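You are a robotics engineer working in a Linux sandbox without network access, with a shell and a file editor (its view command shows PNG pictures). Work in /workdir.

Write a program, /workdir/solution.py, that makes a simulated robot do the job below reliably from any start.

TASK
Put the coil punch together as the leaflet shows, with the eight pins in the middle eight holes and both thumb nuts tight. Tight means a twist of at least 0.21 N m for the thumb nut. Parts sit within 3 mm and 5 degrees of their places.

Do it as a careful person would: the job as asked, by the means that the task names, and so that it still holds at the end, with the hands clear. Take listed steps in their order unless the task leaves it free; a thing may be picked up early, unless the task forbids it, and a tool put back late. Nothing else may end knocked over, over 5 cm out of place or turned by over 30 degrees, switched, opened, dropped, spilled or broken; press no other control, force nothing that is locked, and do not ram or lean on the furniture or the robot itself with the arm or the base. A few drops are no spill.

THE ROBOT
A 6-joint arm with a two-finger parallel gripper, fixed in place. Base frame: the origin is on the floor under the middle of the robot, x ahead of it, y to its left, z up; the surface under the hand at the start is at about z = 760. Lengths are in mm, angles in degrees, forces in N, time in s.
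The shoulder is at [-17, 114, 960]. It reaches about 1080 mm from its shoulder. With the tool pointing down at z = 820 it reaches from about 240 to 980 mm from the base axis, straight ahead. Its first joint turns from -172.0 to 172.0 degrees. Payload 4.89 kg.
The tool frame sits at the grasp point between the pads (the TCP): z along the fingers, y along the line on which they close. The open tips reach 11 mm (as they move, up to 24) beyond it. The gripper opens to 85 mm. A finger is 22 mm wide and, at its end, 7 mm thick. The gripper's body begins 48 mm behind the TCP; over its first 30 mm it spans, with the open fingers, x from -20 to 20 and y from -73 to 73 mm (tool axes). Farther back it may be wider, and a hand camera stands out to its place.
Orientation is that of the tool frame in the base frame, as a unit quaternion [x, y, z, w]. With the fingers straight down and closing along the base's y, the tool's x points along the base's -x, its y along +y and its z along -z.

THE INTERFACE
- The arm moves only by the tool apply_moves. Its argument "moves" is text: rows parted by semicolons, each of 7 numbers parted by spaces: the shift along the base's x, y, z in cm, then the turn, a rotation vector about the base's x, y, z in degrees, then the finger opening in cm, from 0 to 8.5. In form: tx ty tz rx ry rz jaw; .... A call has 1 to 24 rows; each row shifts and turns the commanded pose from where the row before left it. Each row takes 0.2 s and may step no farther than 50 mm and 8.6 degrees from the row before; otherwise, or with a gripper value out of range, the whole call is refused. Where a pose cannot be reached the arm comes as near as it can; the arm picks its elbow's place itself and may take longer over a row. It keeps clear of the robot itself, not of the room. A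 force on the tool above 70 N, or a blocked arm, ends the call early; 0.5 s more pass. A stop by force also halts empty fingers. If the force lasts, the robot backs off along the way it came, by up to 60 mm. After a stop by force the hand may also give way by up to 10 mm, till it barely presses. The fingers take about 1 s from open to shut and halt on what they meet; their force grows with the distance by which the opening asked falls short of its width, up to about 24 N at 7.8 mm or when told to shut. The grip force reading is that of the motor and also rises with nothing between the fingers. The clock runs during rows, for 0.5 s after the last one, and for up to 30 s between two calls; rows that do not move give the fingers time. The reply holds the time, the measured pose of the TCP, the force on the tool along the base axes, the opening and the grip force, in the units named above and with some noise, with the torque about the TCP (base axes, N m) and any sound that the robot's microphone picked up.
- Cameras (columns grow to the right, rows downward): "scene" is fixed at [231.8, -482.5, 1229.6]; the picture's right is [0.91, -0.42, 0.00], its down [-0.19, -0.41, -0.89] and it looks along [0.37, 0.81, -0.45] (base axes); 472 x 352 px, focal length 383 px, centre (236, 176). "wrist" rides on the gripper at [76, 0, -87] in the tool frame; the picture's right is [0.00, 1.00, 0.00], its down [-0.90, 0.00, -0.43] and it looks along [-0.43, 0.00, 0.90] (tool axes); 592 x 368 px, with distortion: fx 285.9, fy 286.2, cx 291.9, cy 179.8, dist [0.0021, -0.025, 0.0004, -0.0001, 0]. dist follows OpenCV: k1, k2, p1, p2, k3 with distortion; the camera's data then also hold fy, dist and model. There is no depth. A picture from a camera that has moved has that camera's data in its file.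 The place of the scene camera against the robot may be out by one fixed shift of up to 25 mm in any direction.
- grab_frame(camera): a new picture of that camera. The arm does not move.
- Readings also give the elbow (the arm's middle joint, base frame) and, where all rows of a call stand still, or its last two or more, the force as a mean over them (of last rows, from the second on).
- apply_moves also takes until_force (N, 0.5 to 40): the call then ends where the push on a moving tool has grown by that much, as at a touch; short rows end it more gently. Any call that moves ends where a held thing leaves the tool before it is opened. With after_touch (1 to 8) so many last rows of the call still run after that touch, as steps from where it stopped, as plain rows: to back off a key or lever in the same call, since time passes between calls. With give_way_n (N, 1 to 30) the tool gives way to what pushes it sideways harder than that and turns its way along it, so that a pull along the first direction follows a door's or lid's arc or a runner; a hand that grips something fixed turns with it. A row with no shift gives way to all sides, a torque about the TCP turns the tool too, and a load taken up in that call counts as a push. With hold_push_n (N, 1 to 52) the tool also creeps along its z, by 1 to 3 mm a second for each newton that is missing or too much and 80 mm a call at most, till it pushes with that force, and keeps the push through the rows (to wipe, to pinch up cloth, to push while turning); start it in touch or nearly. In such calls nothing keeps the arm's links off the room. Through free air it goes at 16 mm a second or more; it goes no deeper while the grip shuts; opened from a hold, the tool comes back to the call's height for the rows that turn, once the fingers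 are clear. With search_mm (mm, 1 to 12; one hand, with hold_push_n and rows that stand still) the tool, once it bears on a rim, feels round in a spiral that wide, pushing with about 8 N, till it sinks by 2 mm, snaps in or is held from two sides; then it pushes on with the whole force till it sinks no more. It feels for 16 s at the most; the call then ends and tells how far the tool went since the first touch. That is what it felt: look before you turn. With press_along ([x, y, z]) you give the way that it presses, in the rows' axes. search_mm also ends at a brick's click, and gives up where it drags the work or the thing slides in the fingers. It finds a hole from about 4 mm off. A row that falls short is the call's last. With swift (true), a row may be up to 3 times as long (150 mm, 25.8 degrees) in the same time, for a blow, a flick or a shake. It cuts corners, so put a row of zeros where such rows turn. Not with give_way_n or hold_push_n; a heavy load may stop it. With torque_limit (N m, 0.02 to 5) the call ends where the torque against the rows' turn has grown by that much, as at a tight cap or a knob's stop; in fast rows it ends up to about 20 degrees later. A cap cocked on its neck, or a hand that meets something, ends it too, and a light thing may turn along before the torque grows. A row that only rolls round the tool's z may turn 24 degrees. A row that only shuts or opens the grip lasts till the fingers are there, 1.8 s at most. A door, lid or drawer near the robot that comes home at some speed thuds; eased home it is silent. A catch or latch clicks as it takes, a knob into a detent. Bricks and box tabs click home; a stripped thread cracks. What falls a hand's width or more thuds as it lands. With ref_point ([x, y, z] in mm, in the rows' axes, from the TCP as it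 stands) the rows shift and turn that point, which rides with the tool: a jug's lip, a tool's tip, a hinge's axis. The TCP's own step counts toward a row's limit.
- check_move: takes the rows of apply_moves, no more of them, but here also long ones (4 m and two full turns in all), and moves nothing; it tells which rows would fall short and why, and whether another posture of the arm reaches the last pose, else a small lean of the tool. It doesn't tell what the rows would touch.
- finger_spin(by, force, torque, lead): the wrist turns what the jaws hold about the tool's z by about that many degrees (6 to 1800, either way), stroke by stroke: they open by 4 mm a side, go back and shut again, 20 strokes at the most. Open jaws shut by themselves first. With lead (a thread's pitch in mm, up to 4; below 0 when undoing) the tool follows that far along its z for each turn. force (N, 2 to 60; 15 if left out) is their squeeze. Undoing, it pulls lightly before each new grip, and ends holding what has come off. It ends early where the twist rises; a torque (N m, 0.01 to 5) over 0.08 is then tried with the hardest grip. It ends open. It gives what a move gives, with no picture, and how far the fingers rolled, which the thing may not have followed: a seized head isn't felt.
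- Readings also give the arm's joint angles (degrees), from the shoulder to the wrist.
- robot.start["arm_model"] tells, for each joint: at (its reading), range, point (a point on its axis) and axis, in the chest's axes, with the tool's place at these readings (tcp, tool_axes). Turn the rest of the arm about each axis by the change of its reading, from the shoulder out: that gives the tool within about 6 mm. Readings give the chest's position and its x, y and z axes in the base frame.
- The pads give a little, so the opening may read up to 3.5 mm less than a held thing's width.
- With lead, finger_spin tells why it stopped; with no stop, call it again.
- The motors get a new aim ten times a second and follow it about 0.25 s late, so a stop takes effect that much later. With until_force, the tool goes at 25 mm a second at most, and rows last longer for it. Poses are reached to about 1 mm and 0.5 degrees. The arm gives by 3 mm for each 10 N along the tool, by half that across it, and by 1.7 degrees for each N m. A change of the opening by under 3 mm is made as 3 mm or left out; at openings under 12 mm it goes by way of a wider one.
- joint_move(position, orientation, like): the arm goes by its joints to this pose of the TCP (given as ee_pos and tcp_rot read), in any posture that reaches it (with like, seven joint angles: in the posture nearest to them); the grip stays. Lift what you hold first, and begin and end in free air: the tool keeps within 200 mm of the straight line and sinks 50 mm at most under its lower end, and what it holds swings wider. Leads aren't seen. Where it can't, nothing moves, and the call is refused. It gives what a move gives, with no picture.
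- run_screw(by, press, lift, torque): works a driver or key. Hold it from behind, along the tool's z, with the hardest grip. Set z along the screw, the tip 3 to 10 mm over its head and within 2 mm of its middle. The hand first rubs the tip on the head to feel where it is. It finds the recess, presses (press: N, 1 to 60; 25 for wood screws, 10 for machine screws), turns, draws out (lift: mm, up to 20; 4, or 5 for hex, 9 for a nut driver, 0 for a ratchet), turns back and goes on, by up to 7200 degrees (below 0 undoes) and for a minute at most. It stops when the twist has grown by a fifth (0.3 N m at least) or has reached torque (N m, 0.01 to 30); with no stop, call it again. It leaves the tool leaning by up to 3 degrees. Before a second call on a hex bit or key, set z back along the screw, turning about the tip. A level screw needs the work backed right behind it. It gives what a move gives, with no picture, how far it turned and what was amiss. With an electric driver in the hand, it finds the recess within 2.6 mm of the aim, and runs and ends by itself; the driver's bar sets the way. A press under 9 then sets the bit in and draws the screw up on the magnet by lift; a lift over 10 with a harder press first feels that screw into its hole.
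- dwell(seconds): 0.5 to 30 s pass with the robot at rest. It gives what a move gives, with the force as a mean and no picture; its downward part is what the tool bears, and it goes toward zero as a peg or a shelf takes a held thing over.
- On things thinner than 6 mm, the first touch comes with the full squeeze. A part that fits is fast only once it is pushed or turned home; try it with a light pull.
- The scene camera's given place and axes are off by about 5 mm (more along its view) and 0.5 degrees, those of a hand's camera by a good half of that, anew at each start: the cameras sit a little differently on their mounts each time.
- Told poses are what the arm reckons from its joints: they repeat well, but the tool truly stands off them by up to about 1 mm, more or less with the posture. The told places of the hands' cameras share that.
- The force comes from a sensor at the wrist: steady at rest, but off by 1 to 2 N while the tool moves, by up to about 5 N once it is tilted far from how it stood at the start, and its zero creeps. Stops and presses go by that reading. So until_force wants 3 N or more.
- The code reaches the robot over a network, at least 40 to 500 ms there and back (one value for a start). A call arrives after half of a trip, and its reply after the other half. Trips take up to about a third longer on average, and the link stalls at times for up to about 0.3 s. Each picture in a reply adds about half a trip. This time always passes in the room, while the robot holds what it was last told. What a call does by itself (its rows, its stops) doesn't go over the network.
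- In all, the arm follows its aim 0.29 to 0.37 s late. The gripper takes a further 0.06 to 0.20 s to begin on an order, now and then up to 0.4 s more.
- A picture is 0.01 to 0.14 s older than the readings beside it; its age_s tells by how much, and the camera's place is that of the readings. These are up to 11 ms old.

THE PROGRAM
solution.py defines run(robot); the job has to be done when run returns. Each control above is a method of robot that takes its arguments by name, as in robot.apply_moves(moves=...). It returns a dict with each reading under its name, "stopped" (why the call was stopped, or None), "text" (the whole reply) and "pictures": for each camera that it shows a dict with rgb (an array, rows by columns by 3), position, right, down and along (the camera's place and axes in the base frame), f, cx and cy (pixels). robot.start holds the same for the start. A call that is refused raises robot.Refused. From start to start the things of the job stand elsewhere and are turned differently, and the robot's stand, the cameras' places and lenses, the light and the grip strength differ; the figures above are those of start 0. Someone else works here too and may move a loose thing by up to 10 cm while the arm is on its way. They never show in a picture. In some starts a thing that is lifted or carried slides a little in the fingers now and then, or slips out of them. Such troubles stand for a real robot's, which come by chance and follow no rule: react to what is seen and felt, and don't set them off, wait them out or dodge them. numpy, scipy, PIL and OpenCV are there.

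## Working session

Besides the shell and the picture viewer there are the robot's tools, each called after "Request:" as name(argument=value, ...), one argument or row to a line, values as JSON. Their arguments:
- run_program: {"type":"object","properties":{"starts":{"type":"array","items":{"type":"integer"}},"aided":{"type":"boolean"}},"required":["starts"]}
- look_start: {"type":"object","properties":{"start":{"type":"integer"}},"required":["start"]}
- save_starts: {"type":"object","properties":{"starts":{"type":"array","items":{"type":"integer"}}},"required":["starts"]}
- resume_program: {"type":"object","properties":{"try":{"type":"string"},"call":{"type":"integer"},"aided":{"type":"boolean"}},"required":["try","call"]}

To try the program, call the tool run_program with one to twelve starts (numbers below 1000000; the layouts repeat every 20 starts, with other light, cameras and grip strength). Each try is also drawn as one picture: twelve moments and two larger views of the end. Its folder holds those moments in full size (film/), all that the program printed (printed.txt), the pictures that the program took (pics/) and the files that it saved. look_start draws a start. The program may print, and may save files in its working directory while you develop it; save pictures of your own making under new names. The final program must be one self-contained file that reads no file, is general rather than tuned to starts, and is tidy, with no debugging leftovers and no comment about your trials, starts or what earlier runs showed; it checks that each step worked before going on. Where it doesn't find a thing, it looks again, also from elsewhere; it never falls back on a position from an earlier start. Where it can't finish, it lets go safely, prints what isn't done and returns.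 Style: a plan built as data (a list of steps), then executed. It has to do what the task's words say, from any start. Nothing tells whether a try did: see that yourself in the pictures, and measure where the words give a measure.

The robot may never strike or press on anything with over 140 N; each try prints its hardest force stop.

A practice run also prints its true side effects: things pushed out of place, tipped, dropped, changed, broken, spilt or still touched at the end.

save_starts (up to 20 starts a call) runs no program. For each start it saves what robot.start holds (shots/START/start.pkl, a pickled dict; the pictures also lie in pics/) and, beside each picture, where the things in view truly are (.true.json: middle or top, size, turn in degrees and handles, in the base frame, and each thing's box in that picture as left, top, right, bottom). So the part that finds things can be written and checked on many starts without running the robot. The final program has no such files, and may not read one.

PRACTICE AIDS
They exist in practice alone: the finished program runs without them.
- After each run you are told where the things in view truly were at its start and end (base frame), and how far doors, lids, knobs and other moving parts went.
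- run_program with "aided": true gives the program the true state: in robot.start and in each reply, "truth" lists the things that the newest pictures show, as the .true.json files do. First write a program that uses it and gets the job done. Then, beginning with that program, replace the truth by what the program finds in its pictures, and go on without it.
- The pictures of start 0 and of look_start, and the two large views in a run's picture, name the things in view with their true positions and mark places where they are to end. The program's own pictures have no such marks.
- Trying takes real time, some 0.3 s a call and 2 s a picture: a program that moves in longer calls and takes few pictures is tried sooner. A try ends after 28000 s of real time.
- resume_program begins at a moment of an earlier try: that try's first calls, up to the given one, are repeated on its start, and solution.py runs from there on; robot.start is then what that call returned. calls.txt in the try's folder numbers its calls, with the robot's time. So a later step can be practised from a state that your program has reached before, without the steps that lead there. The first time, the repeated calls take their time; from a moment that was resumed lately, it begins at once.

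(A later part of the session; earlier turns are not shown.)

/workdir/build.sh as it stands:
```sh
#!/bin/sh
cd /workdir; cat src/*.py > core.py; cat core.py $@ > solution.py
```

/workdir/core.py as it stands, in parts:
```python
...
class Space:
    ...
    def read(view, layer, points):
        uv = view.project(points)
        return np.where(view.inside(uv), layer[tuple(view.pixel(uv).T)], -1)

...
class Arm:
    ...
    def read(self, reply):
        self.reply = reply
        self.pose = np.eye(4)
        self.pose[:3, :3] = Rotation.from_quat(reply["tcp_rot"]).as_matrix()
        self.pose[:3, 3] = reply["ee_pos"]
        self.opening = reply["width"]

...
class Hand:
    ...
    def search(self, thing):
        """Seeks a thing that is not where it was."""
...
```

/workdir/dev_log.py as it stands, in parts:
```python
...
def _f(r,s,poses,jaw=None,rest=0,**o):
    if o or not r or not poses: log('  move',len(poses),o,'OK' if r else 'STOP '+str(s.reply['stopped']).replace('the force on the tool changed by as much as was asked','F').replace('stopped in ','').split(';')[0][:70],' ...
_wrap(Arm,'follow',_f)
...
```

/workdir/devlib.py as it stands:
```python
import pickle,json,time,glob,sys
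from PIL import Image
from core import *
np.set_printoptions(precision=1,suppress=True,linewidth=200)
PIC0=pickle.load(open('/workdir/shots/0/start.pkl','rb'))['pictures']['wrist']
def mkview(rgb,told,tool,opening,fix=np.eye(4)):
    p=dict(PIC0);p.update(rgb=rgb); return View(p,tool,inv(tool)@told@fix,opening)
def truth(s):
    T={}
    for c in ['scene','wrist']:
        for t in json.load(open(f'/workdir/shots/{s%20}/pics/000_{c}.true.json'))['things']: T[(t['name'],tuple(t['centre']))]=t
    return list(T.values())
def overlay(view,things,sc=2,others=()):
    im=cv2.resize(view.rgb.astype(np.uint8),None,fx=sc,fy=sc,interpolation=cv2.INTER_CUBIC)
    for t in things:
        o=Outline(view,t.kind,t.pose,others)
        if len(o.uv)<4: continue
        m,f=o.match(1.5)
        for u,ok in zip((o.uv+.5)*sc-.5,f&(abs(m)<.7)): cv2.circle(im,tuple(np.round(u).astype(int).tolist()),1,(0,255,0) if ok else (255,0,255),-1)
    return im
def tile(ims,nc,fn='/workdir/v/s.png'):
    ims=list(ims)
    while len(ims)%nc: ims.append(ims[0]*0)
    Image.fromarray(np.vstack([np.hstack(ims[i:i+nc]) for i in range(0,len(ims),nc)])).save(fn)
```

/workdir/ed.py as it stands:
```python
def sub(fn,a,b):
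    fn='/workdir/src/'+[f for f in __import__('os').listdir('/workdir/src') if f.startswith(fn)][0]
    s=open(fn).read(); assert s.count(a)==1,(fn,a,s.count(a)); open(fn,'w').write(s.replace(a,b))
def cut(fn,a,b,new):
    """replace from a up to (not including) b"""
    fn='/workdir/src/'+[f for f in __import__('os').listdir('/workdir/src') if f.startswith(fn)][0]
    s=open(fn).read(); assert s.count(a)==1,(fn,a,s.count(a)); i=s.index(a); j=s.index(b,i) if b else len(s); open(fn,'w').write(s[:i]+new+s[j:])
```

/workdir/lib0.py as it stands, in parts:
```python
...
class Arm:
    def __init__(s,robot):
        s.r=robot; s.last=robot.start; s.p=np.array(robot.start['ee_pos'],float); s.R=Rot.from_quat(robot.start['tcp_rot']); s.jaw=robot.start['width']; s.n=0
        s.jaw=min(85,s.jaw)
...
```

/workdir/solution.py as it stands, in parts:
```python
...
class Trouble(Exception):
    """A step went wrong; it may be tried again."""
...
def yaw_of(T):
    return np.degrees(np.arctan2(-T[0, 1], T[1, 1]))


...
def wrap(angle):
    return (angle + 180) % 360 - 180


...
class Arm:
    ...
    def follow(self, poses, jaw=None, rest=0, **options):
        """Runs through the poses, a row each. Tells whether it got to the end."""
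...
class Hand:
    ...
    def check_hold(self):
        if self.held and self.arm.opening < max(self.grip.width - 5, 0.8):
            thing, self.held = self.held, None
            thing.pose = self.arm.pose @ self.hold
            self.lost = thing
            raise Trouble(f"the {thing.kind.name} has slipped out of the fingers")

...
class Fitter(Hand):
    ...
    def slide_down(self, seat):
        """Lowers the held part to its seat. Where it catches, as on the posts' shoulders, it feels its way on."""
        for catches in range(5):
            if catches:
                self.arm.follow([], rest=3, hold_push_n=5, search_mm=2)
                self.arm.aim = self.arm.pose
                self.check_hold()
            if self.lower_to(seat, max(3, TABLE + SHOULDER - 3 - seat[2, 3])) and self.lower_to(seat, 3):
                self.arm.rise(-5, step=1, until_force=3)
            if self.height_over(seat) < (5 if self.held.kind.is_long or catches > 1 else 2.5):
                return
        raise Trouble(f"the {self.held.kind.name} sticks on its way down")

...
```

```bash
cd /workdir && python - <<'E'
import glob,re
for d in sorted(glob.glob('runs/05[12579]_*')):
    L=open(d+'/log.txt').read().split('\n'); s=None; out={}
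    for i,l in enumerate(L):
        m=re.search(r'==\s+(\d+)',l)
        if m: s=int(m.group(1)); key=(s,i)
        if s in (3,6,15):
            z=re.search(r' z ([\d.]+)',l)
            if 'search_mm' in l: out.setdefault(key,[]).append('S'+z.group(1))
            elif 'until_force' in l and z and re.search(r"force': [35]\}",l): out.setdefault(key,[]).append(('ok' if ' OK ' in l else 'x')+z.group(1))
            elif 'TROUBLE' in l: out.setdefault(key,[]).append('TROUBLE')
    for k,v in out.items():
        if any(x[0]=='S' for x in v): print(d[-8:],k[0],' '.join(v))
E
grep -n "^BAR\|^POST_TOP\|SHOULDER\|^STRIPPER\|^CARRIER" -A2 src/b_shapes.py | cut -c1-150 | head -30
```

```text
_start80 3 ok142.6 x130.4 S66.0 x66.0
_start81 6 ok144.6 ok129.8 S128.4 x128.3 S128.1 x128.1 S102.1 x102.1
_start82 3 ok141.5 ok126.5 x120.7 S120.6 x120.6 S116.1 x116.1 S115.7 x115.7 S115.2 x115.2 TROUBLE
_start83 3 ok140.9 x133.3 S69.2 ok69.1
_start83 6 ok144.5 ok128.7 S98.1 x98.2
_start83 15 ok150.4 ok136.0 S126.9 ok121.1
_start84 6 ok143.7 x131.7 S98.1 x98.1
_start84 15 x33.6 ok150.1 ok135.8 S116.1 x116.2
_start85 6 ok143.3 ok128.8 S94.7 x94.8
_start87 15 ok149.7 ok136.3 S116.0 x115.8
_start89 3 ok141.2 x129.8 S65.7 x65.7
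_start89 15 x34.9 ok151.0 x138.9 S117.9 x117.9
_start90 3 ok140.8 ok126.3 S63.5 x63.5
_start90 6 ok143.8 x131.4 S98.3 x98.3
_start90 15 x29.9 ok151.4 x139.4 S117.8 x118.0
_start91 3 ok140.7 x128.4 S64.1 x64.0
start100 3 ok140.0 x129.2 S120.1 x120.1 S119.9 x115.4 S114.5 x114.5 S114.1 x113.5 TROUBLE
start100 3 ok140.3 x128.0 S63.9 x63.9
start100 6 ok144.1 x131.8 S96.9 x96.7
start103 3 ok141.4 x129.5 S65.4 x65.4
start103 6 ok143.7 x131.4 S123.9 x117.4 S98.0 x98.0
start103 15 ok152.1 ok135.2 S116.4 x116.4
_start92 3 ok141.9 ok127.8 S114.9 x114.8 S114.2 x101.8 S64.9 x64.9
_start92 15 ok150.9 x138.6 S117.3 x117.3
_start93 3 ok141.1 x129.3 S64.8 x64.8
_start93 6 ok143.4 x131.2 S97.5 x97.5
_start94 3 ok141.6 ok126.2 S64.8 x64.8
_start94 6 ok143.0 x131.2 S98.0 x97.9
_start94 15 ok150.7 ok137.1 S131.0 x131.0 S117.1 x117.1
_start96 3 ok142.2 ok127.2 x115.9 S114.1 ok66.3
_start96 15 ok150.0 ok135.4 x130.5 S116.6 x116.8
_start97 3 ok140.8 x131.0 S66.6 x66.6
_start97 6 ok143.7 ok130.9 S124.4 x114.3 S98.6 x98.6
_start98 3 ok140.5 x128.8 S63.4 x63.4
_start98 6 ok144.8 x132.1 S99.1 x99.2
_start98 15 ok150.7 x137.8 S116.4 x116.6
_start99 3 ok145.1 x133.5 S69.0 x69.0
start104 3 ok141.3 x129.2 S65.2 x65.2
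start105 6 ok147.7 x135.7 S102.5 x102.5
start106 15 x26.6 ok150.3 x139.6 S117.3 x117.3
start107 15 ok150.8 x138.5 S117.2 x117.4
start109 3 ok140.6 ok127.7 S120.2 x116.0 S115.9 x115.5 S115.3 x115.2 S115.1 x115.0 TROUBLE
start109 6 ok145.7 ok132.0 S100.4 x100.4
start110 3 ok140.2 x128.1 S64.4 x64.4
start110 15 x30.2 ok150.8 x140.8 S120.9 ok120.9
start111 6 ok144.4 x132.4 S98.6 x98.6
start111 15 ok150.4 x137.1 S117.2 x117.5
start112 15 x159.3 x159.2 x159.2 x159.1 x159.2 ok152.8 x141.2 S119.9 x119.9
start113 15 ok150.4 ok136.7 S117.0 x117.0
start115 6 ok144.1 ok129.9 x124.6 S124.4 x124.4 S124.4 x124.4 S123.2 x123.2 S123.2 x123.2 TROUBLE
start115 15 ok150.1 ok138.3 x138.3 S117.1 x117.2
start116 3 ok141.6 x129.7 S65.6 x65.6
start117 3 ok140.6 x129.1 S65.1 x65.1
start117 6 ok142.8 ok129.5 S123.9 x123.8 S123.9 x123.8 S123.9 x116.3 S97.9 x97.9
start117 15 ok151.0 x145.7 S117.9 x117.9
start118 3 ok141.4 ok126.9 x120.6 S65.4 x65.4
start118 15 ok151.1 ok137.5 S117.2 x117.6
start122 6 ok143.6 ok129.5 S97.6 x97.6
start125 15 ok149.4 ok135.7 x134.1 S116.9 x117.2
start127 15 ok151.6 x138.9 S117.5 x117.6
start130 3 ok140.7 ok125.9 x120.4 S64.9 x64.8
start130 15 x30.2 ok151.3 x136.6 S117.9 x117.9
start131 6 ok143.6 ok128.9 S97.7 x97.8
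start131 15 ok149.8 x138.3 S117.1 x117.2
start132 3 ok141.9 ok128.8 S66.3 x66.3
start132 6 ok143.8 x131.7 S98.3 x98.3
start132 15 ok151.6 ok137.2 S118.0 x118.0
189:DECK, ROW, SHOULDER, POST_TOP = 40.0, 25.0, 107.0, 125.0
190-POSTS = (-98.0, 98.0)
191-HOLES = (np.arange(12) - 5.5) * 12.7
--
238:STRIPPER = plate("stripper plate", 6, 3.65, colour="hole", level=6)
239:CARRIER = plate("pin carrier", 12, 3.12, colour="yellow", level=7)
240-
241:BAR = Kind(
242-    "pressure bar", [Box(both(115), both(14), (11, 21))] + [Rod(x, 0, 11, (0, 11)) for x in POSTS],
243-    [rectangle(both(114.8), both(13.8), 21, 4), rectangle(both(114.8), both(13.8), 11, 8)]
```

```bash
cd /workdir && python - <<'E'
from ed import *
sub('h','''        for catches in range(5):
            if catches:
                self.arm.follow([], rest=3, hold_push_n=5, search_mm=2)
                self.arm.aim = self.arm.pose
                self.check_hold()
''','''        kind, heading = self.held.kind, yaw_of(self.arm.pose)
        for catches in range(5):
            if catches:
                self.arm.follow([], rest=3, hold_push_n=5, search_mm=2)
                self.arm.aim = self.arm.pose
                self.check_hold()
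                if kind.is_long and abs(wrap(yaw_of(self.arm.pose) - heading)) > 3:
                    raise Trouble(f"the {kind.name} is on one post only")
''')
sub('h','(5 if self.held.kind.is_long or catches > 1 else 2.5)','(5 if kind.is_long or catches > 1 else 2.5)')
sub('h','raise Trouble(f"the {self.held.kind.name} sticks on its way down")','raise Trouble(f"the {kind.name} sticks on its way down")')
E
sed -i "s/'z %.1f'%(s.pose\[2,3\]-TABLE),/'z %.1f'%(s.pose[2,3]-TABLE),'yaw %.1f tilt %.1f'%(yaw_of(s.pose),180-tilt_of(s.pose)),/" dev_log.py
./build.sh dev_log.py && python -m py_compile solution.py && awk 'length>120' src/*.py
```

```text
(no output)
```

Request:
run_program(
  starts=[134,144,145,146,147,148,149,150,151,152],
)

```text
start 134: the program ran to its end; ended at 1454 s after 652 calls; force stops 0; side effects: none; picture: runs/061_start134/film.png
truly, at the start (base frame, mm): punch base middle [833.0, 137.0, 823.0], turned -78.0 degrees; chip tray middle [917.0, -126.0, 775.0], turned -100.0 degrees; paper stop middle [672.0, 57.0, 770.0], turned -113.0 degrees; stripper plate middle [716.0, 445.0, 777.0], turned -92.0 degrees; pin carrier middle [781.0, 443.0, 780.0], turned -92.0 degrees; pressure bar middle [846.0, 440.0, 784.0], turned -92.0 degrees; punch pin middle [757.0, -78.0, 790.0], turned -91.0 degrees; punch pin middle [756.0, -108.0, 790.0], turned -91.0 degrees; punch pin middle [756.0, -138.0, 790.0], turned -91.0 degrees; punch pin middle [755.0, -168.0, 790.0], turned -91.0 degrees; punch pin middle [793.0, -78.0, 790.0], turned -91.0 degrees; punch pin middle [792.0, -108.0, 790.0], turned -91.0 degrees; punch pin middle [792.0, -138.0, 790.0], turned -91.0 degrees; punch pin middle [791.0, -168.0, 790.0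], turned -91.0 degrees; die spring middle [669.0, 194.0, 772.0], turned -58.0 degrees; die spring middle [1055.0, -63.0, 772.0], turned 11.0 degrees
truly, at the end (base frame, mm): punch base middle [833.0, 137.0, 823.0], turned -78.0 degrees; chip tray middle [808.0, 131.0, 783.0], turned -78.0 degrees; paper stop middle [789.0, 192.0, 810.0], turned -78.0 degrees; stripper plate middle [858.0, 142.0, 806.0], turned -78.0 degrees; pin carrier middle [857.0, 143.0, 840.0], turned -78.0 degrees; pressure bar middle [858.0, 143.0, 856.0], turned 102.0 degrees; punch pin middle [850.0, 174.0, 830.0], turned 102.0 degrees; punch pin middle [856.0, 149.0, 830.0], turned 102.0 degrees; punch pin middle [862.0, 124.0, 830.0], turned 102.0 degrees; punch pin middle [867.0, 99.0, 830.0], turned 43.0 degrees; punch pin middle [858.0, 137.0, 830.0], turned 143.0 degrees; punch pin middle [864.0, 112.0, 830.0], turned 22.0 degrees; die spring middle [837.0, 238.0, 821.0], turned -68.0 degrees; die spring middle [879.0, 47.0, 821.0], turned 93.0 degrees; thumb nut middle [837.0, 238.0, 874.0], turned -83.0 degrees; thumb nut middle [879.0, 47.0, 874.0], turned -106.0 degrees
The coil punch is put together.

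start 144: the program ran to its end; ended at 1459 s after 686 calls; force stops 0; side effects: none; picture: runs/061_start144/film.png
truly, at the start (base frame, mm): punch base middle [750.0, 301.0, 823.0], turned -94.0 degrees; chip tray middle [990.0, 11.0, 775.0], turned 83.0 degrees; paper stop middle [634.0, 178.0, 770.0], turned 16.0 degrees; stripper plate middle [625.0, 607.0, 777.0], turned -85.0 degrees; pin carrier middle [690.0, 612.0, 780.0], turned -85.0 degrees; pressure bar middle [755.0, 617.0, 784.0], turned -85.0 degrees; punch pin middle [741.0, 119.0, 790.0], turned -112.0 degrees; punch pin middle [730.0, 91.0, 790.0], turned -112.0 degrees; punch pin middle [719.0, 63.0, 790.0], turned -112.0 degrees; punch pin middle [708.0, 35.0, 790.0], turned -112.0 degrees; punch pin middle [775.0, 106.0, 790.0], turned -112.0 degrees; punch pin middle [764.0, 78.0, 790.0], turned -112.0 degrees; punch pin middle [753.0, 50.0, 790.0], turned -112.0 degrees; punch pin middle [741.0, 22.0, 790.0], turned -112.0 degrees; die spring middle [494.0, 102.0, 772.0], turned 171.0 degrees; die spring middle [561.0, 145.0, 772.0], turned 132.0 degrees
truly, at the end (base frame, mm): punch base middle [750.0, 301.0, 823.0], turned -94.0 degrees; chip tray middle [724.0, 304.0, 783.0], turned -94.0 degrees; paper stop middle [723.0, 366.0, 810.0], turned 86.0 degrees; stripper plate middle [776.0, 299.0, 806.0], turned -94.0 degrees; pin carrier middle [775.0, 299.0, 840.0], turned -94.0 degrees; pressure bar middle [775.0, 299.0, 856.0], turned -94.0 degrees; punch pin middle [775.0, 293.0, 830.0], turned 46.0 degrees; punch pin middle [773.0, 268.0, 830.0], turned -15.0 degrees; punch pin middle [776.0, 306.0, 830.0], turned 85.0 degrees; punch pin middle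 [772.0, 255.0, 830.0], turned -15.0 degrees; die spring middle [767.0, 201.0, 821.0], turned 166.0 degrees; die spring middle [782.0, 397.0, 821.0], turned 158.0 degrees; thumb nut middle [783.0, 397.0, 874.0], turned -71.0 degrees; thumb nut middle [768.0, 201.0, 874.0], turned 143.0 degrees; pin block middle [741.0, 70.0, 774.0], turned -112.0 degrees; leaflet middle [1015.0, 417.0, 893.0], turned -97.0 degrees
spring 2 on its post: the fingers did not get hold of the die spring
The coil punch is put together.

start 145: the program ran to its end; ended at 1482 s after 697 calls; force stops 0; side effects: none; picture: runs/061_start145/film.png
truly, at the start (base frame, mm): punch base middle [527.0, 352.0, 823.0], turned -99.0 degrees; chip tray middle [939.0, 66.0, 775.0], turned 11.0 degrees; paper stop middle [589.0, 71.0, 770.0], turned 10.0 degrees; stripper plate middle [569.0, 625.0, 777.0], turned -96.0 degrees; pin carrier middle [634.0, 619.0, 780.0], turned -96.0 degrees; pressure bar middle [699.0, 613.0, 784.0], turned -96.0 degrees; punch pin middle [735.0, 126.0, 790.0], turned -105.0 degrees; punch pin middle [728.0, 97.0, 790.0], turned -105.0 degrees; punch pin middle [720.0, 68.0, 790.0], turned -105.0 degrees; punch pin middle [713.0, 39.0, 790.0], turned -105.0 degrees; punch pin middle [770.0, 117.0, 790.0], turned -105.0 degrees; punch pin middle [763.0, 88.0, 790.0], turned -105.0 degrees; punch pin middle [755.0, 59.0, 790.0], turned -105.0 degrees; punch pin middle [747.0, 30.0, 790.0], turned -105.0 degrees; die spring middle [742.0, 300.0, 772.0], turned -96.0 degrees; die spring middle [694.0, 216.0, 772.0], turned -66.0 degrees
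truly, at the end (base frame, mm): punch base middle [553.0, 338.0, 823.0], turned -114.0 degrees; chip tray middle [529.0, 348.0, 783.0], turned -114.0 degrees; paper stop middle [550.0, 408.0, 810.0], turned 66.0 degrees; stripper plate middle [576.0, 327.0, 806.0], turned -114.0 degrees; pin carrier middle [576.0, 328.0, 840.0], turned -114.0 degrees; pressure bar middle [576.0, 327.0, 856.0], turned -114.0 degrees; die spring middle [536.0, 238.0, 821.0], turned -62.0 degrees; thumb nut middle [616.0, 417.0, 874.0], turned 170.0 degrees; thumb nut middle [536.0, 238.0, 874.0], turned 156.0 degrees; pin block middle [741.0, 78.0, 774.0], turned -105.0 degrees; bar rest middle [634.0, 619.0, 767.0], turned -96.0 degrees
chip tray into the slot: the chip tray has slipped out of the fingers
thumb nut 2 tight: the thumb nut did not run down (the twist at the wrist rose to the torque asked for)
The coil punch is put together.

start 146: the program ran to its end; ended at 1598 s after 611 calls; force stops 0; side effects: none; picture: runs/061_start146/film.png
truly, at the start (base frame, mm): punch base middle [721.0, 270.0, 823.0], turned -85.0 degrees; chip tray middle [1043.0, 63.0, 775.0], turned 10.0 degrees; paper stop middle [665.0, -159.0, 770.0], turned 94.0 degrees; stripper plate middle [623.0, 588.0, 777.0], turned -91.0 degrees; pin carrier middle [688.0, 587.0, 780.0], turned -91.0 degrees; pressure bar middle [753.0, 587.0, 784.0], turned -91.0 degrees; punch pin middle [836.0, 129.0, 790.0], turned -92.0 degrees; punch pin middle [834.0, 99.0, 790.0], turned -92.0 degrees; punch pin middle [833.0, 69.0, 790.0], turned -92.0 degrees; punch pin middle [832.0, 39.0, 790.0], turned -92.0 degrees; punch pin middle [872.0, 128.0, 790.0], turned -92.0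 degrees; punch pin middle [870.0, 98.0, 790.0], turned -92.0 degrees; punch pin middle [869.0, 68.0, 790.0], turned -92.0 degrees; punch pin middle [868.0, 38.0, 790.0], turned -92.0 degrees; die spring middle [886.0, -66.0, 772.0], turned 131.0 degrees; die spring middle [871.0, 361.0, 772.0], turned -127.0 degrees
truly, at the end (base frame, mm): punch base middle [721.0, 270.0, 823.0], turned -85.0 degrees; chip tray middle [695.0, 266.0, 783.0], turned -85.0 degrees; paper stop middle [683.0, 329.0, 810.0], turned 95.0 degrees; stripper plate middle [746.0, 272.0, 806.0], turned -85.0 degrees; pin carrier middle [746.0, 273.0, 840.0], turned -85.0 degrees; pressure bar middle [746.0, 272.0, 856.0], turned -85.0 degrees; punch pin middle [742.0, 317.0, 830.0], turned 55.0 degrees; punch pin middle [744.0, 292.0, 830.0], turned 55.0 degrees; punch pin middle [747.0, 266.0, 830.0], turned 55.0 degrees; punch pin middle [749.0, 241.0, 830.0], turned 16.0 degrees; punch pin middle [743.0, 304.0, 830.0], turned 95.0 degrees; punch pin middle [746.0, 279.0, 830.0], turned 95.0 degrees; punch pin middle [748.0, 254.0, 830.0], turned 96.0 degrees; punch pin middle [750.0, 229.0, 830.0], turned 15.0 degrees; die spring middle [755.0, 175.0, 821.0], turned 153.0 degrees; die spring middle [736.0, 370.0, 821.0], turned -123.0 degrees
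chip tray into the slot: the fingers did not get hold of the chip tray
The coil punch is put together.

start 147: the program ran to its end; ended at 8005 s after 3342 calls; force stops 0; side effects: none; picture: runs/061_start147/film.png
truly, at the start (base frame, mm): punch base middle [424.0, 305.0, 823.0], turned -66.0 degrees; chip tray middle [674.0, 231.0, 775.0], turned 168.0 degrees; paper stop middle [598.0, -258.0, 770.0], turned -61.0 degrees; stripper plate middle [593.0, 543.0, 777.0], turned -81.0 degrees; pin carrier middle [657.0, 553.0, 780.0], turned -81.0 degrees; pressure bar middle [721.0, 563.0, 784.0], turned -81.0 degrees; punch pin middle [626.0, 23.0, 790.0], turned -81.0 degrees; punch pin middle [631.0, -7.0, 790.0], turned -81.0 degrees; punch pin middle [636.0, -37.0, 790.0], turned -81.0 degrees; punch pin middle [640.0, -66.0, 790.0], turned -81.0 degrees; punch pin middle [661.0, 28.0, 790.0], turned -81.0 degrees; punch pin middle [666.0, -1.0, 790.0], turned -81.0 degrees; punch pin middle [671.0, -31.0, 790.0], turned -81.0 degrees; punch pin middle [676.0, -60.0, 790.0], turned -81.0 degrees; die spring middle [733.0, 6.0, 772.0], turned -172.0 degrees; die spring middle [549.0, 63.0, 772.0], turned 125.0 degrees
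truly, at the end (base frame, mm): punch base middle [537.0, 273.0, 823.0], turned -36.0 degrees; chip tray middle [521.0, 252.0, 783.0], turned -37.0 degrees; paper stop middle [468.0, 284.0, 810.0], turned -37.0 degrees; stripper plate middle [552.0, 293.0, 806.0], turned -36.0 degrees; pin carrier middle [553.0, 292.0, 840.0], turned -36.0 degrees; pressure bar middle [721.0, 563.0, 784.0], turned -81.0 degrees; punch pin middle [648.0, 188.0, 764.0], turned -45.0 degrees; punch pin middle [631.0, -7.0, 790.0], turned -81.0 degrees; punch pin middle [636.0, -37.0, 790.0], turned -81.0 degrees; punch pin middle [640.0, -66.0, 790.0], turned -81.0 degrees; punch pin middle [661.0, 28.0, 790.0], turned -81.0 degrees; punch pin middle [666.0, -1.0, 790.0], turned -81.0 degrees; punch pin middle [671.0, -31.0, 790.0], turned -81.0 degrees; punch pin middle [676.0, -60.0, 790.0], turned -81.0 degrees; die spring middle [631.0, 235.0, 821.0], turned -168.0 degrees; die spring middle [474.0, 350.0, 821.0], turned 157.0 degrees
pin 1 in its hole: the punch pin has slipped out of the fingers
pin 1 in its hole: the punch pin cannot be taken
pin 1 in its hole: the punch pin cannot be taken
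pin 1 in its hole: the punch pin cannot be taken
pin 1 in its hole: the punch pin cannot be taken
pin 1 in its hole: the punch pin cannot be taken
pin 1 in its hole: the punch pin cannot be taken
pin 1 in its hole: the punch pin cannot be taken
pin 1 in its hole: the punch pin cannot be taken
Not done: pin 1 in its hole; pin 2 in its hole; pin 3 in its hole; pin 4 in its hole; pin 5 in its hole; pin 6 in its hole; pin 7 in its hole; pin 8 in its hole; pressure bar on the posts; thumb nut 1 tight; thumb nut 2 tight

start 148: the program ran to its end; ended at 1600 s after 688 calls; force stops 0; side effects: none; picture: runs/061_start148/film.png
truly, at the start (base frame, mm): punch base middle [732.0, 236.0, 823.0], turned -91.0 degrees; chip tray middle [850.0, -36.0, 775.0], turned -113.0 degrees; paper stop middle [587.0, 122.0, 770.0], turned -33.0 degrees; stripper plate middle [632.0, 549.0, 777.0], turned -91.0 degrees; pin carrier middle [697.0, 549.0, 780.0], turned -91.0 degrees; pressure bar middle [817.0, 510.0, 770.0], turned -89.0 degrees; punch pin middle [685.0, 65.0, 790.0], turned -96.0 degrees; punch pin middle [682.0, 35.0, 790.0], turned -96.0 degrees; punch pin middle [678.0, 5.0, 790.0], turned -96.0 degrees; punch pin middle [675.0, -24.0, 790.0], turned -96.0 degrees; punch pin middle [717.0, 31.0, 790.0], turned -96.0 degrees; punch pin middle [714.0, 1.0, 790.0], turned -96.0 degrees; punch pin middle [711.0, -28.0, 790.0], turned -96.0 degrees; die spring middle [572.0, 340.0, 772.0], turned -166.0 degrees; die spring middle [627.0, -73.0, 772.0], turned -139.0 degrees; thumb nut middle [487.0, -17.0, 767.0], turned -105.0 degrees
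truly, at the end (base frame, mm): punch base middle [732.0, 236.0, 823.0], turned -91.0 degrees; chip tray middle [706.0, 236.0, 783.0], turned -91.0 degrees; paper stop middle [701.0, 299.0, 810.0], turned -92.0 degrees; stripper plate middle [757.0, 235.0, 806.0], turned -91.0 degrees; pin carrier middle [757.0, 235.0, 840.0], turned -91.0 degrees; pressure bar middle [757.0, 235.0, 856.0], turned -91.0 degrees; die spring middle [755.0, 138.0, 821.0], turned -169.0 degrees; thumb nut middle [759.0, 333.0, 874.0], turned -88.0 degrees; thumb nut middle [755.0, 137.0, 874.0], turned 85.0 degrees; pin block middle [698.0, 18.0, 774.0], turned -96.0 degrees; leaflet middle [967.0, 348.0, 893.0], turned -86.0 degrees; purple notebook middle [781.0, -214.0, 771.0], turned -100.0 degrees; purple notebook middle [779.0, -226.0, 778.0], turned 80.0 degrees; purple notebook middle [779.0, -226.0, 764.0], turned 80.0 degrees
The coil punch is put together.

start 149: the program ran to its end; ended at 1355 s after 613 calls; force stops 0; side effects: none; picture: runs/061_start149/film.png
truly, at the start (base frame, mm): punch base middle [756.0, 185.0, 823.0], turned -116.0 degrees; chip tray middle [1021.0, -74.0, 775.0], turned 121.0 degrees; paper stop middle [559.0, -21.0, 770.0], turned 73.0 degrees; stripper plate middle [689.0, 460.0, 777.0], turned -61.0 degrees; pin carrier middle [746.0, 491.0, 780.0], turned -61.0 degrees; pressure bar middle [913.0, 520.0, 770.0], turned -84.0 degrees; punch pin middle [809.0, -34.0, 790.0], turned -80.0 degrees; punch pin middle [814.0, -64.0, 790.0], turned -80.0 degrees; punch pin middle [819.0, -94.0, 790.0], turned -80.0 degrees; punch pin middle [824.0, -123.0, 790.0], turned -80.0 degrees; punch pin middle [844.0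, -28.0, 790.0], turned -80.0 degrees; punch pin middle [849.0, -58.0, 790.0], turned -80.0 degrees; punch pin middle [855.0, -87.0, 790.0], turned -80.0 degrees; punch pin middle [860.0, -117.0, 790.0], turned -80.0 degrees; die spring middle [759.0, -261.0, 772.0], turned 2.0 degrees; die spring middle [693.0, 0.0, 772.0], turned -118.0 degrees
truly, at the end (base frame, mm): punch base middle [756.0, 185.0, 823.0], turned -116.0 degrees; chip tray middle [732.0, 195.0, 783.0], turned -115.0 degrees; paper stop middle [754.0, 255.0, 810.0], turned 65.0 degrees; stripper plate middle [779.0, 174.0, 806.0], turned -115.0 degrees; pin carrier middle [779.0, 175.0, 840.0], turned -116.0 degrees; pressure bar middle [779.0, 173.0, 856.0], turned -115.0 degrees; die spring middle [737.0, 86.0, 821.0], turned 7.0 degrees; thumb nut middle [821.0, 262.0, 874.0], turned -54.0 degrees; thumb nut middle [737.0, 85.0, 874.0], turned -67.0 degrees; pin block middle [834.0, -76.0, 774.0], turned -80.0 degrees; leaflet middle [1078.0, 281.0, 893.0], turned -93.0 degrees; purple notebook middle [881.0, -264.0, 771.0], turned -100.0 degrees; purple notebook middle [879.0, -276.0, 778.0], turned 80.0 degrees; purple notebook middle [879.0, -276.0, 764.0], turned 80.0 degrees
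The coil punch is put together.

start 150: the program ran to its end; ended at 1431 s after 639 calls; force stops 0; side effects: none; picture: runs/061_start150/film.png
truly, at the start (base frame, mm): punch base middle [683.0, 216.0, 823.0], turned -177.0 degrees; chip tray middle [1049.0, -93.0, 775.0], turned -162.0 degrees; paper stop middle [871.0, 66.0, 770.0], turned -6.0 degrees; stripper plate middle [741.0, 424.0, 777.0], turned -63.0 degrees; pin carrier middle [798.0, 454.0, 780.0], turned -63.0 degrees; pressure bar middle [856.0, 483.0, 784.0], turned -63.0 degrees; punch pin middle [695.0, 72.0, 790.0], turned -62.0 degrees; punch pin middle [709.0, 46.0, 790.0], turned -62.0 degrees; punch pin middle [723.0, 19.0, 790.0], turned -62.0 degrees; punch pin middle [738.0, -7.0, 790.0], turned -62.0 degrees; punch pin middle [727.0, 89.0, 790.0], turned -62.0 degrees; punch pin middle [741.0, 63.0, 790.0], turned -62.0 degrees; punch pin middle [755.0, 36.0, 790.0], turned -62.0 degrees; punch pin middle [769.0, 10.0, 790.0], turned -62.0 degrees; die spring middle [592.0, 335.0, 772.0], turned 96.0 degrees; die spring middle [775.0, -85.0, 772.0], turned 172.0 degrees
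truly, at the end (base frame, mm): punch base middle [637.0, 195.0, 823.0], turned -171.0 degrees; chip tray middle [633.0, 221.0, 783.0], turned -171.0 degrees; paper stop middle [694.0, 236.0, 810.0], turned 9.0 degrees; stripper plate middle [640.0, 170.0, 806.0], turned -171.0 degrees; pin carrier middle [641.0, 170.0, 840.0], turned -172.0 degrees; pressure bar middle [641.0, 170.0, 856.0], turned 9.0 degrees; die spring middle [544.0, 155.0, 821.0], turned 11.0 degrees; die spring middle [738.0, 185.0, 821.0], turned -167.0 degrees; thumb nut middle [738.0, 185.0, 874.0], turned 175.0 degrees; thumb nut middle [544.0, 156.0, 874.0], turned -33.0 degrees; pin block middle [732.0, 41.0, 774.0], turned -62.0 degrees; bar rest middle [798.0, 454.0, 767.0], turned -63.0 degrees
The coil punch is put together.

start 151: the program ran to its end; ended at 1782 s after 806 calls; force stops 0; side effects: none; picture: runs/061_start151/film.png
truly, at the start (base frame, mm): punch base middle [652.0, -213.0, 823.0], turned 2.0 degrees; chip tray middle [815.0, -471.0, 775.0], turned 63.0 degrees; paper stop middle [441.0, -584.0, 770.0], turned 149.0 degrees; stripper plate middle [605.0, 71.0, 777.0], turned -88.0 degrees; pin carrier middle [670.0, 73.0, 780.0], turned -88.0 degrees; pressure bar middle [510.0, 11.0, 770.0], turned -106.0 degrees; punch pin middle [642.0, -386.0, 790.0], turned -104.0 degrees; punch pin middle [635.0, -415.0, 790.0], turned -104.0 degrees; punch pin middle [628.0, -444.0, 790.0], turned -104.0 degrees; punch pin middle [621.0, -473.0, 790.0], turned -104.0 degrees; punch pin middle [677.0, -394.0, 790.0], turned -104.0 degrees; punch pin middle [670.0, -424.0, 790.0], turned -104.0 degrees; punch pin middle [663.0, -453.0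, 790.0], turned -104.0 degrees; punch pin middle [656.0, -482.0, 790.0], turned -104.0 degrees; die spring middle [502.0, -400.0, 772.0], turned -142.0 degrees; die spring middle [537.0, -538.0, 772.0], turned 13.0 degrees
truly, at the end (base frame, mm): punch base middle [570.0, -225.0, 823.0], turned -20.0 degrees; chip tray middle [561.0, -250.0, 783.0], turned -20.0 degrees; paper stop middle [501.0, -233.0, 810.0], turned 159.0 degrees; stripper plate middle [579.0, -202.0, 806.0], turned -20.0 degrees; pin carrier middle [579.0, -202.0, 840.0], turned -20.0 degrees; pressure bar middle [578.0, -202.0, 856.0], turned 160.0 degrees; die spring middle [487.0, -168.0, 821.0], turned -102.0 degrees; die spring middle [671.0, -236.0, 821.0], turned 73.0 degrees; thumb nut middle [487.0, -168.0, 874.0], turned -96.0 degrees; thumb nut middle [671.0, -236.0, 874.0], turned 61.0 degrees; pin block middle [649.0, -434.0, 774.0], turned -104.0 degrees; leaflet middle [922.0, -139.0, 893.0], turned -93.0 degrees; bar rest middle [670.0, 73.0, 767.0], turned -88.0 degrees
thumb nut 1 tight: the thumb nut has slipped out of the fingers
thumb nut 2 tight: the fingers did not get hold of the thumb nut
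The coil punch is put together.

start 152: the program ran to its end; ended at 1484 s after 678 calls; force stops 0; side effects: none; picture: runs/061_start152/film.png
truly, at the start (base frame, mm): punch base middle [761.0, 114.0, 823.0], turned -95.0 degrees; chip tray middle [860.0, -147.0, 775.0], turned -6.0 degrees; paper stop middle [623.0, 78.0, 770.0], turned 27.0 degrees; stripper plate middle [648.0, 440.0, 777.0], turned -87.0 degrees; pin carrier middle [713.0, 443.0, 780.0], turned -87.0 degrees; pressure bar middle [498.0, 402.0, 770.0], turned 63.0 degrees; punch pin middle [668.0, -58.0, 790.0], turned -91.0 degrees; punch pin middle [667.0, -88.0, 790.0], turned -91.0 degrees; punch pin middle [666.0, -118.0, 790.0], turned -91.0 degrees; punch pin middle [666.0, -148.0, 790.0], turned -91.0 degrees; punch pin middle [704.0, -59.0, 790.0], turned -91.0 degrees; punch pin middle [703.0, -89.0, 790.0], turned -91.0 degrees; punch pin middle [702.0, -119.0, 790.0], turned -91.0 degrees; punch pin middle [702.0, -149.0, 790.0], turned -91.0 degrees; die spring middle [622.0, -216.0, 772.0], turned -14.0 degrees; die spring middle [583.0, 195.0, 772.0], turned 76.0 degrees
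truly, at the end (base frame, mm): punch base middle [761.0, 114.0, 823.0], turned -95.0 degrees; chip tray middle [735.0, 116.0, 783.0], turned -95.0 degrees; paper stop middle [735.0, 179.0, 810.0], turned 85.0 degrees; stripper plate middle [787.0, 111.0, 806.0], turned -95.0 degrees; pin carrier middle [786.0, 112.0, 840.0], turned -95.0 degrees; pressure bar middle [787.0, 111.0, 856.0], turned 85.0 degrees; punch pin middle [789.0, 144.0, 830.0], turned 85.0 degrees; punch pin middle [784.0, 93.0, 830.0], turned 84.0 degrees; punch pin middle [782.0, 68.0, 830.0], turned 25.0 degrees; punch pin middle [785.0, 106.0, 830.0], turned 125.0 degrees; punch pin middle [783.0, 81.0, 830.0], turned 5.0 degrees; die spring middle [778.0, 14.0, 821.0], turned 51.0 degrees; die spring middle [796.0, 209.0, 821.0], turned 93.0 degrees; thumb nut middle [795.0, 209.0, 874.0], turned -69.0 degrees; thumb nut middle [777.0, 14.0, 874.0], turned -80.0 degrees; pin block middle [685.0, -103.0, 774.0], turned -91.0 degrees
The coil punch is put together.
```

```bash
cd /workdir && ./lg 061_start147 | awk '/== 7 /{f=1} f' | sed 's/ F \[.*//; s/fit measure punch pin/m/; s/punch pin //' | cut -c1-150 | head -64; ./lg 061_start145 | awk '/== 17 /{f=1} f' | grep "spin\|TROUBLE\|==\|move" | sed "s/'ee_pos'//; s/'wrist_force.*fingers rolled//; s/ F \[.*//" | cut -c1-190 | head -24
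```

```text
[288] == 7 pin 1 in its hole t=619 cpu=49
[292] m [43] d [-0.43 0.16 0.09 0. -0. -0.] at [626.2 23.1 764.1] 138.89 sup 0.86/50
[292] take w 11 tilt 0 tool tilt 0
[295] settle [-0.17 0.25 0.39] [0.19 0.17 0.11]
[296] move 11 {6} OK z 75.0 yaw -41.2 tilt 0.3
[297] move 4 {4} OK z 71.1 yaw -41.2 tilt 0.3
[299] move 6 {25} OK z 100.6 yaw -41.2 tilt 0.3
[302] SOUND thud
[302] move 28 {} STOP row 10: the held thing left the tool z 217.4 yaw 17.2 tilt 0.4
[302] TROUBLE the has slipped out of the fingers
[323] fit measure pin block [47, 48, 49] d [0.57 0.13 -0.71 -0. 0. 0.04] at [652. -18.8 759.3] 98.88 sup 0.79/351
[323] fit find_in_nest [47, 48, 49] d [0.49 -0.16 -0. 0.94 0.64 -0.] at [627.4 23.4 763.3] 98.88 sup 0.24/158
[333] HUNT [50, 51, 52] [665. 211. 767.] t87 y43 0.83/192|[551. 189. 805.] t76 y144 0.53/116
[343] HUNT [53, 54, 55] [664. 212. 765.] t84 y43 0.87/170
[343] == 7 pin 1 in its hole t=733 cpu=58
[347] move 20 {4} OK z 42.4 yaw -39.5 tilt 45.0
[348] move 16 {4} OK z 26.6 yaw -39.5 tilt 45.0
[349] move 15 {'hold_push_n': 6, 'press_along': [0, 0, -1]} OK z 24.7 yaw -39.6 tilt 45.1
[370] fit measure pin block [59, 60, 61] d [0.6 -0.02 -0.63 -0. 0. 0.09] at [652.1 -19. 759.4] 98.85 sup 0.83/352
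[370] fit find_in_nest [59, 60, 61] d [0.08 -0.24 0.19 0.34 0.04 0.] at [627.6 22.9 763.6] 98.85 sup 0.16/159
[380] HUNT [62, 63, 64] [664. 211. 768.] t86 y43 0.87/192
[390] HUNT [65, 66, 67] [664. 211. 765.] t85 y43 0.86/164
[394] move 20 {4} OK z 38.9 yaw -39.3 tilt 45.0
[395] move 16 {4} STOP row 16: F z 24.9 yaw -39.3 tilt 45.0
[396] move 15 {'hold_push_n': 6, 'press_along': [0, 0, -1]} OK z 24.8 yaw -39.4 tilt 45.2
[417] fit measure pin block [71, 72, 73] d [0.53 -0.31 -0.43 -0. 0. 0.02] at [652. -19. 759.6] 98.85 sup 0.88/353
[417] fit find_in_nest [71, 72, 73] d [-0.13 -0.29 -0.31 1.33 0.88 -0.] at [627.6 22.6 763.3] 98.84 sup 0.24/155
[427] HUNT [74, 75, 76] [664. 211. 767.] t84 y43 0.86/192
[437] HUNT [77, 78, 79] [664. 211. 766.] t86 y43 0.84/158
[441] move 20 {4} OK z 47.1 yaw -39.9 tilt 25.0
[442] move 16 {4} STOP row 16: F z 34.8 yaw -39.9 tilt 25.0
[443] move 15 {'hold_push_n': 6, 'press_along': [0, 0, -1]} OK z 26.6 yaw -39.8 tilt 25.1
[464] fit measure pin block [83, 84, 85] d [-0.2 -0.05 -0.98 -0. 0. 0.1] at [652.2 -18.9 759.] 98.84 sup 0.88/350
[464] fit find_in_nest [83, 84, 85] d [-0.45 -0.22 0.5 0.23 -0.75 0.] at [627.7 22.4 763.5] 98.84 sup 0.18/158
[474] HUNT [86, 87, 88] [665. 206. 767.] t85 y46 0.86/192
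[484] HUNT [89, 90, 91] [665. 206. 766.] t84 y46 0.87/168|[642. 246. 811.] t110 y138 0.42/64
[488] move 20 {4} OK z 35.9 yaw -39.9 tilt 24.8
[489] move 16 {4} STOP row 8: F z 31.2 yaw -39.9 tilt 24.8
[490] move 15 {'hold_push_n': 6, 'press_along': [0, 0, -1]} OK z 26.6 yaw -39.8 tilt 25.1
[511] fit measure pin block [95, 96, 97] d [-0.33 -0.2 -1.01 -0. 0. 0.06] at [652.1 -18.9 759.] 98.86 sup 0.88/350
[511] fit find_in_nest [95, 96, 97] d [-0.25 -0.11 0.89 0.22 -1.17 0.] at [627.5 22.6 763.9] 98.86 sup 0.23/158
[521] HUNT [98, 99, 100] [665. 205. 767.] t85 y46 0.84/192
[531] HUNT [101, 102, 103] [664. 205. 766.] t83 y46 0.89/166|[643. 249. 822.] t132 y-55 0.55/86
[535] move 20 {4} OK z 38.4 yaw -40.0 tilt 25.3
[536] move 16 {4} STOP row 11: F z 30.9 yaw -40.0 tilt 25.3
[537] move 15 {'hold_push_n': 6, 'press_along': [0, 0, -1]} OK z 26.6 yaw -40.0 tilt 25.4
[558] fit measure pin block [107, 108, 109] d [-0.47 -0.11 -0.69 -0. 0. -0.01] at [652.1 -19. 759.3] 98.77 sup 0.85/353
[558] fit find_in_nest [107, 108, 109] d [-0.28 -0.17 0.72 0.21 -1.24 -0.] at [627.6 22.5 764.] 98.77 sup 0.22/159
[568] HUNT [110, 111, 112] [665. 206. 766.] t85 y46 0.86/192
[578] HUNT [113, 114, 115] [665. 206. 765.] t83 y46 0.86/166
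[582] move 20 {4} OK z 37.9 yaw -39.5 tilt 25.0
[583] move 16 {4} STOP row 12: F z 29.8 yaw -39.5 tilt 25.0
[584] move 15 {'hold_push_n': 6, 'press_along': [0, 0, -1]} OK z 26.5 yaw -39.6 tilt 25.0
[605] fit measure pin block [119, 120, 121] d [-0.24 -0.26 -0.74 -0. -0. 0.05] at [652.1 -18.8 759.3] 98.79 sup 0.84/352
[605] fit find_in_nest [119, 120, 121] d [0.43 0.16 -0.07 0.56 0.5 0.] at [627.2 23.3 763.2] 98.79 sup 0.21/159
[615] HUNT [122, 123, 124] [664. 204. 767.] t84 y46 0.82/192
[625] HUNT [125, 126, 127] [664. 205. 765.] t83 y46 0.85/166
[629] move 20 {4} OK z 39.6 yaw -39.6 tilt 24.8
[630] move 16 {4} STOP row 12: F z 31.4 yaw -39.6 tilt 24.8
[631] move 15 {'hold_push_n': 6, 'press_along': [0, 0, -1]} OK z 26.6 yaw -39.7 tilt 25.2
[652] fit measure pin block [131, 132, 133] d [-0.35 -0.16 -0.94 -0. 0. 0.05] at [652.2 -19. 759.1] 98.85 sup 0.87/353
[652] fit find_in_nest [131, 132, 133] d [0.78 -0.1 -0.33 0.25 0.37 -0.] at [627.4 23.4 762.7] 98.85 sup 0.16/152
[662] HUNT [134, 135, 136] [662. 204. 768.] t86 y45 0.84/192
[672] HUNT [137, 138, 139] [663. 204. 765.] t83 y45 0.88/164|[641. 245. 812.] t105 y143 0.48/92
[641] == 17 thumb nut 2 tight t=1208 cpu=86
[647] move 11 {6} OK z 30.8 yaw -19.8 tilt 0.2
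[648] move 4 {4} OK z 28.0 yaw -19.8 tilt 0.2
[650] move 6 {25} OK z 57.1 yaw -19.8 tilt 0.2
[662] move 9 {4} OK z 145.4 yaw 5.5 tilt 0.4
[663] move 5 {3} STOP row 5: F z 141.4 yaw 5.5 tilt 0.4
[664] spin {'by': 900, 'force': 15, 'torque': 0.28, 'lead': 1.25} {'stopped': None, : [536.6, 237.2, 900.5], 'wrist_force': [-1.4, 0.3, 0.1], 'mean force': [-1.29, 0.46, 0.18], 'wrist_torque
[665] spin {'by': 900, 'force': 15, 'torque': 0.28, 'lead': 1.25} {'stopped': None, : [536.8, 237.2, 898.8], 'wrist_force': [-1.7, -0.4, 0.8], 'mean force': [-1.56, -0.2, 0.67], 'wrist_torqu
[666] spin {'by': 900, 'force': 15, 'torque': 0.28, 'lead': 1.25} {'stopped': 'the twist at the wrist rose to the torque asked for', : [537.0, 237.2, 898.5], 'wrist_force': [-1.3, 0.3, 0.6],
[668] TROUBLE the thumb nut did not run down (the twist at the wrist rose to the torque asked for)
[678] == 17 thumb nut 2 tight t=1423 cpu=88
[688] move 11 {6} OK z 137.4 yaw 5.8 tilt 0.3
[689] move 4 {4} OK z 133.1 yaw 5.8 tilt 0.3
[691] spin {'by': 900, 'force': 15, 'torque': 0.28, 'lead': 1.25} {'stopped': 'the twist at the wrist rose to the torque asked for', : [536.4, 237.6, 893.2], 'wrist_force': [-1.3, 0.6, 1.1],
[692] spin {'by': 40, 'force': 15, 'torque': 0.42, 'lead': 1.25} {'stopped': 'the twist at the wrist rose to the torque asked for', : [536.5, 237.6, 893.2], 'wrist_force': [-1.7, -0.3, 0.4],
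[693] spin {'by': 40, 'force': 15, 'torque': 0.42, 'lead': 1.25} {'stopped': 'the twist at the wrist rose to the torque asked for', : [536.6, 237.7, 893.1], 'wrist_force': [-1.9, 0.5, 0.5], 
[697] move 1 {30} OK z 210.5 yaw -2.4 tilt 0.2
```

```bash
cd /workdir && cat dev_drop.py | head -40; sed -n '/^def fingertip/,/^# ---/p' src/b_shapes.py | head -50; OMP_NUM_THREADS=1 python show.py 061_start147 1 3 None 53o 54o 55o
```

```text
def drops(self, step):
    rng=np.random.default_rng(int(self.arm.pose[0,3]*10)); b=self.bench; base=b.base
    for kind in (PIN,SPRING,PIN,STOP,NUT,PIN,SPRING,NUT,PIN,TRAY,STRIPPER):
        st=[s for s in PLAN0 if s.kind is kind][0]
        try:
            if kind is TRAY:
                t=b.all_of(TRAY)[0]; g=self.choose(t,[(g.cost,g) for g in MOVING_GRIPS[TRAY][:18]],b.obstacles(without=[t])); self.approach(t,g); self.take(t,g)
            else: self.fetch(st)
            t=self.held; self.lift(); p0=t.pose[:3,3]
            goal=base.pose@st.seat@pose(0,0,CARRY-TABLE-st.seat[2,3])@inv(self.hold)
            way=[raised(self.arm.aim,goal[2,3]-self.arm.aim[2,3]),goal]
            poses=self.chain.through(self.arm.aim,way); n=int(rng.integers(0,max(1,len(poses)-3)))
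            jaw=self.arm.opening; rows=self.arm.rows(poses[:n+4]).split('; ')
            rows=[r if i<n else ' '.join(r.split()[:6]+['%.2f'%((jaw+8)/10)]) for i,r in enumerate(rows)]
            self.arm.read(self.arm.robot.apply_moves(moves='; '.join(rows))); self.arm.aim=self.arm.pose; self.held=None
            log('DROP',kind.name,'from',p0,'at',poses[n][:3,3],'end',self.arm.pose[:3,3]); b.things.remove(t)
            self.arm.grip(85); self.withdraw(); self.travel(overlook(poses[n][:2,3])); self.view()
        except Trouble: pass
    self.overview()
    self.travel(overlook((600,b.base.pose[1,3]-100)))
PLAN0=PLAN[:]; PLAN[1:]=[Step('drops',drops)]
def fingertip(opening):
    """How far the tips reach beyond the tool's origin."""
    return 24.3 - 57.15 + np.sqrt(57.15 ** 2 - (opening / 2 - 5.7) ** 2)


def hand(opening):
    """The gripper with its camera, in the tool's frame."""
    tip, side = fingertip(opening), opening / 2
    solids = [Box(both(20), both(73), (-85, -48)), Rod(0, 0, 40, (-300, -75)),
              Box((-56, 110), both(20), (-120, -78))]
    for half, inner, outer, low, high in ((11, 0, 7, 0, 38), (11, 7, 14, 6, 36), (13, 4, 22, 33, 46),
                                          (20, 0, 34, 44, 58), (20, -6, 46, 58, 75)):
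        for sign in both(1):
            y = sorted(sign * np.minimum([side + inner, side + outer], [60, 73]))
            solids.append(Box(both(half), y, (tip - high, tip - low)))
    return solids


@lru_cache(maxsize=None)
def hand_skin(opening):
    return np.vstack([solid.skin(6.0) for solid in hand(opening)])


# The leaflet: x to its right, y up the sheet. Its drawings are (x, y, half width, half height).
SHEET_SIZE, SHEET_LEAN = (420, 303), 30.0
DRAWINGS = [(-152, 220, 36, 18), (-55, 212, 34, 18), (50, 212, 42, 22), (151, 215, 34, 18),
            (-152, 125, 34, 16), (-52, 128, 34, 20), (50, 120, 40, 20), (151, 126, 30, 22),
            (-152, 38, 28, 18), (-28, 55, 42, 26), (125, 55, 53, 28), (-115, 287, 82, 9)]
```

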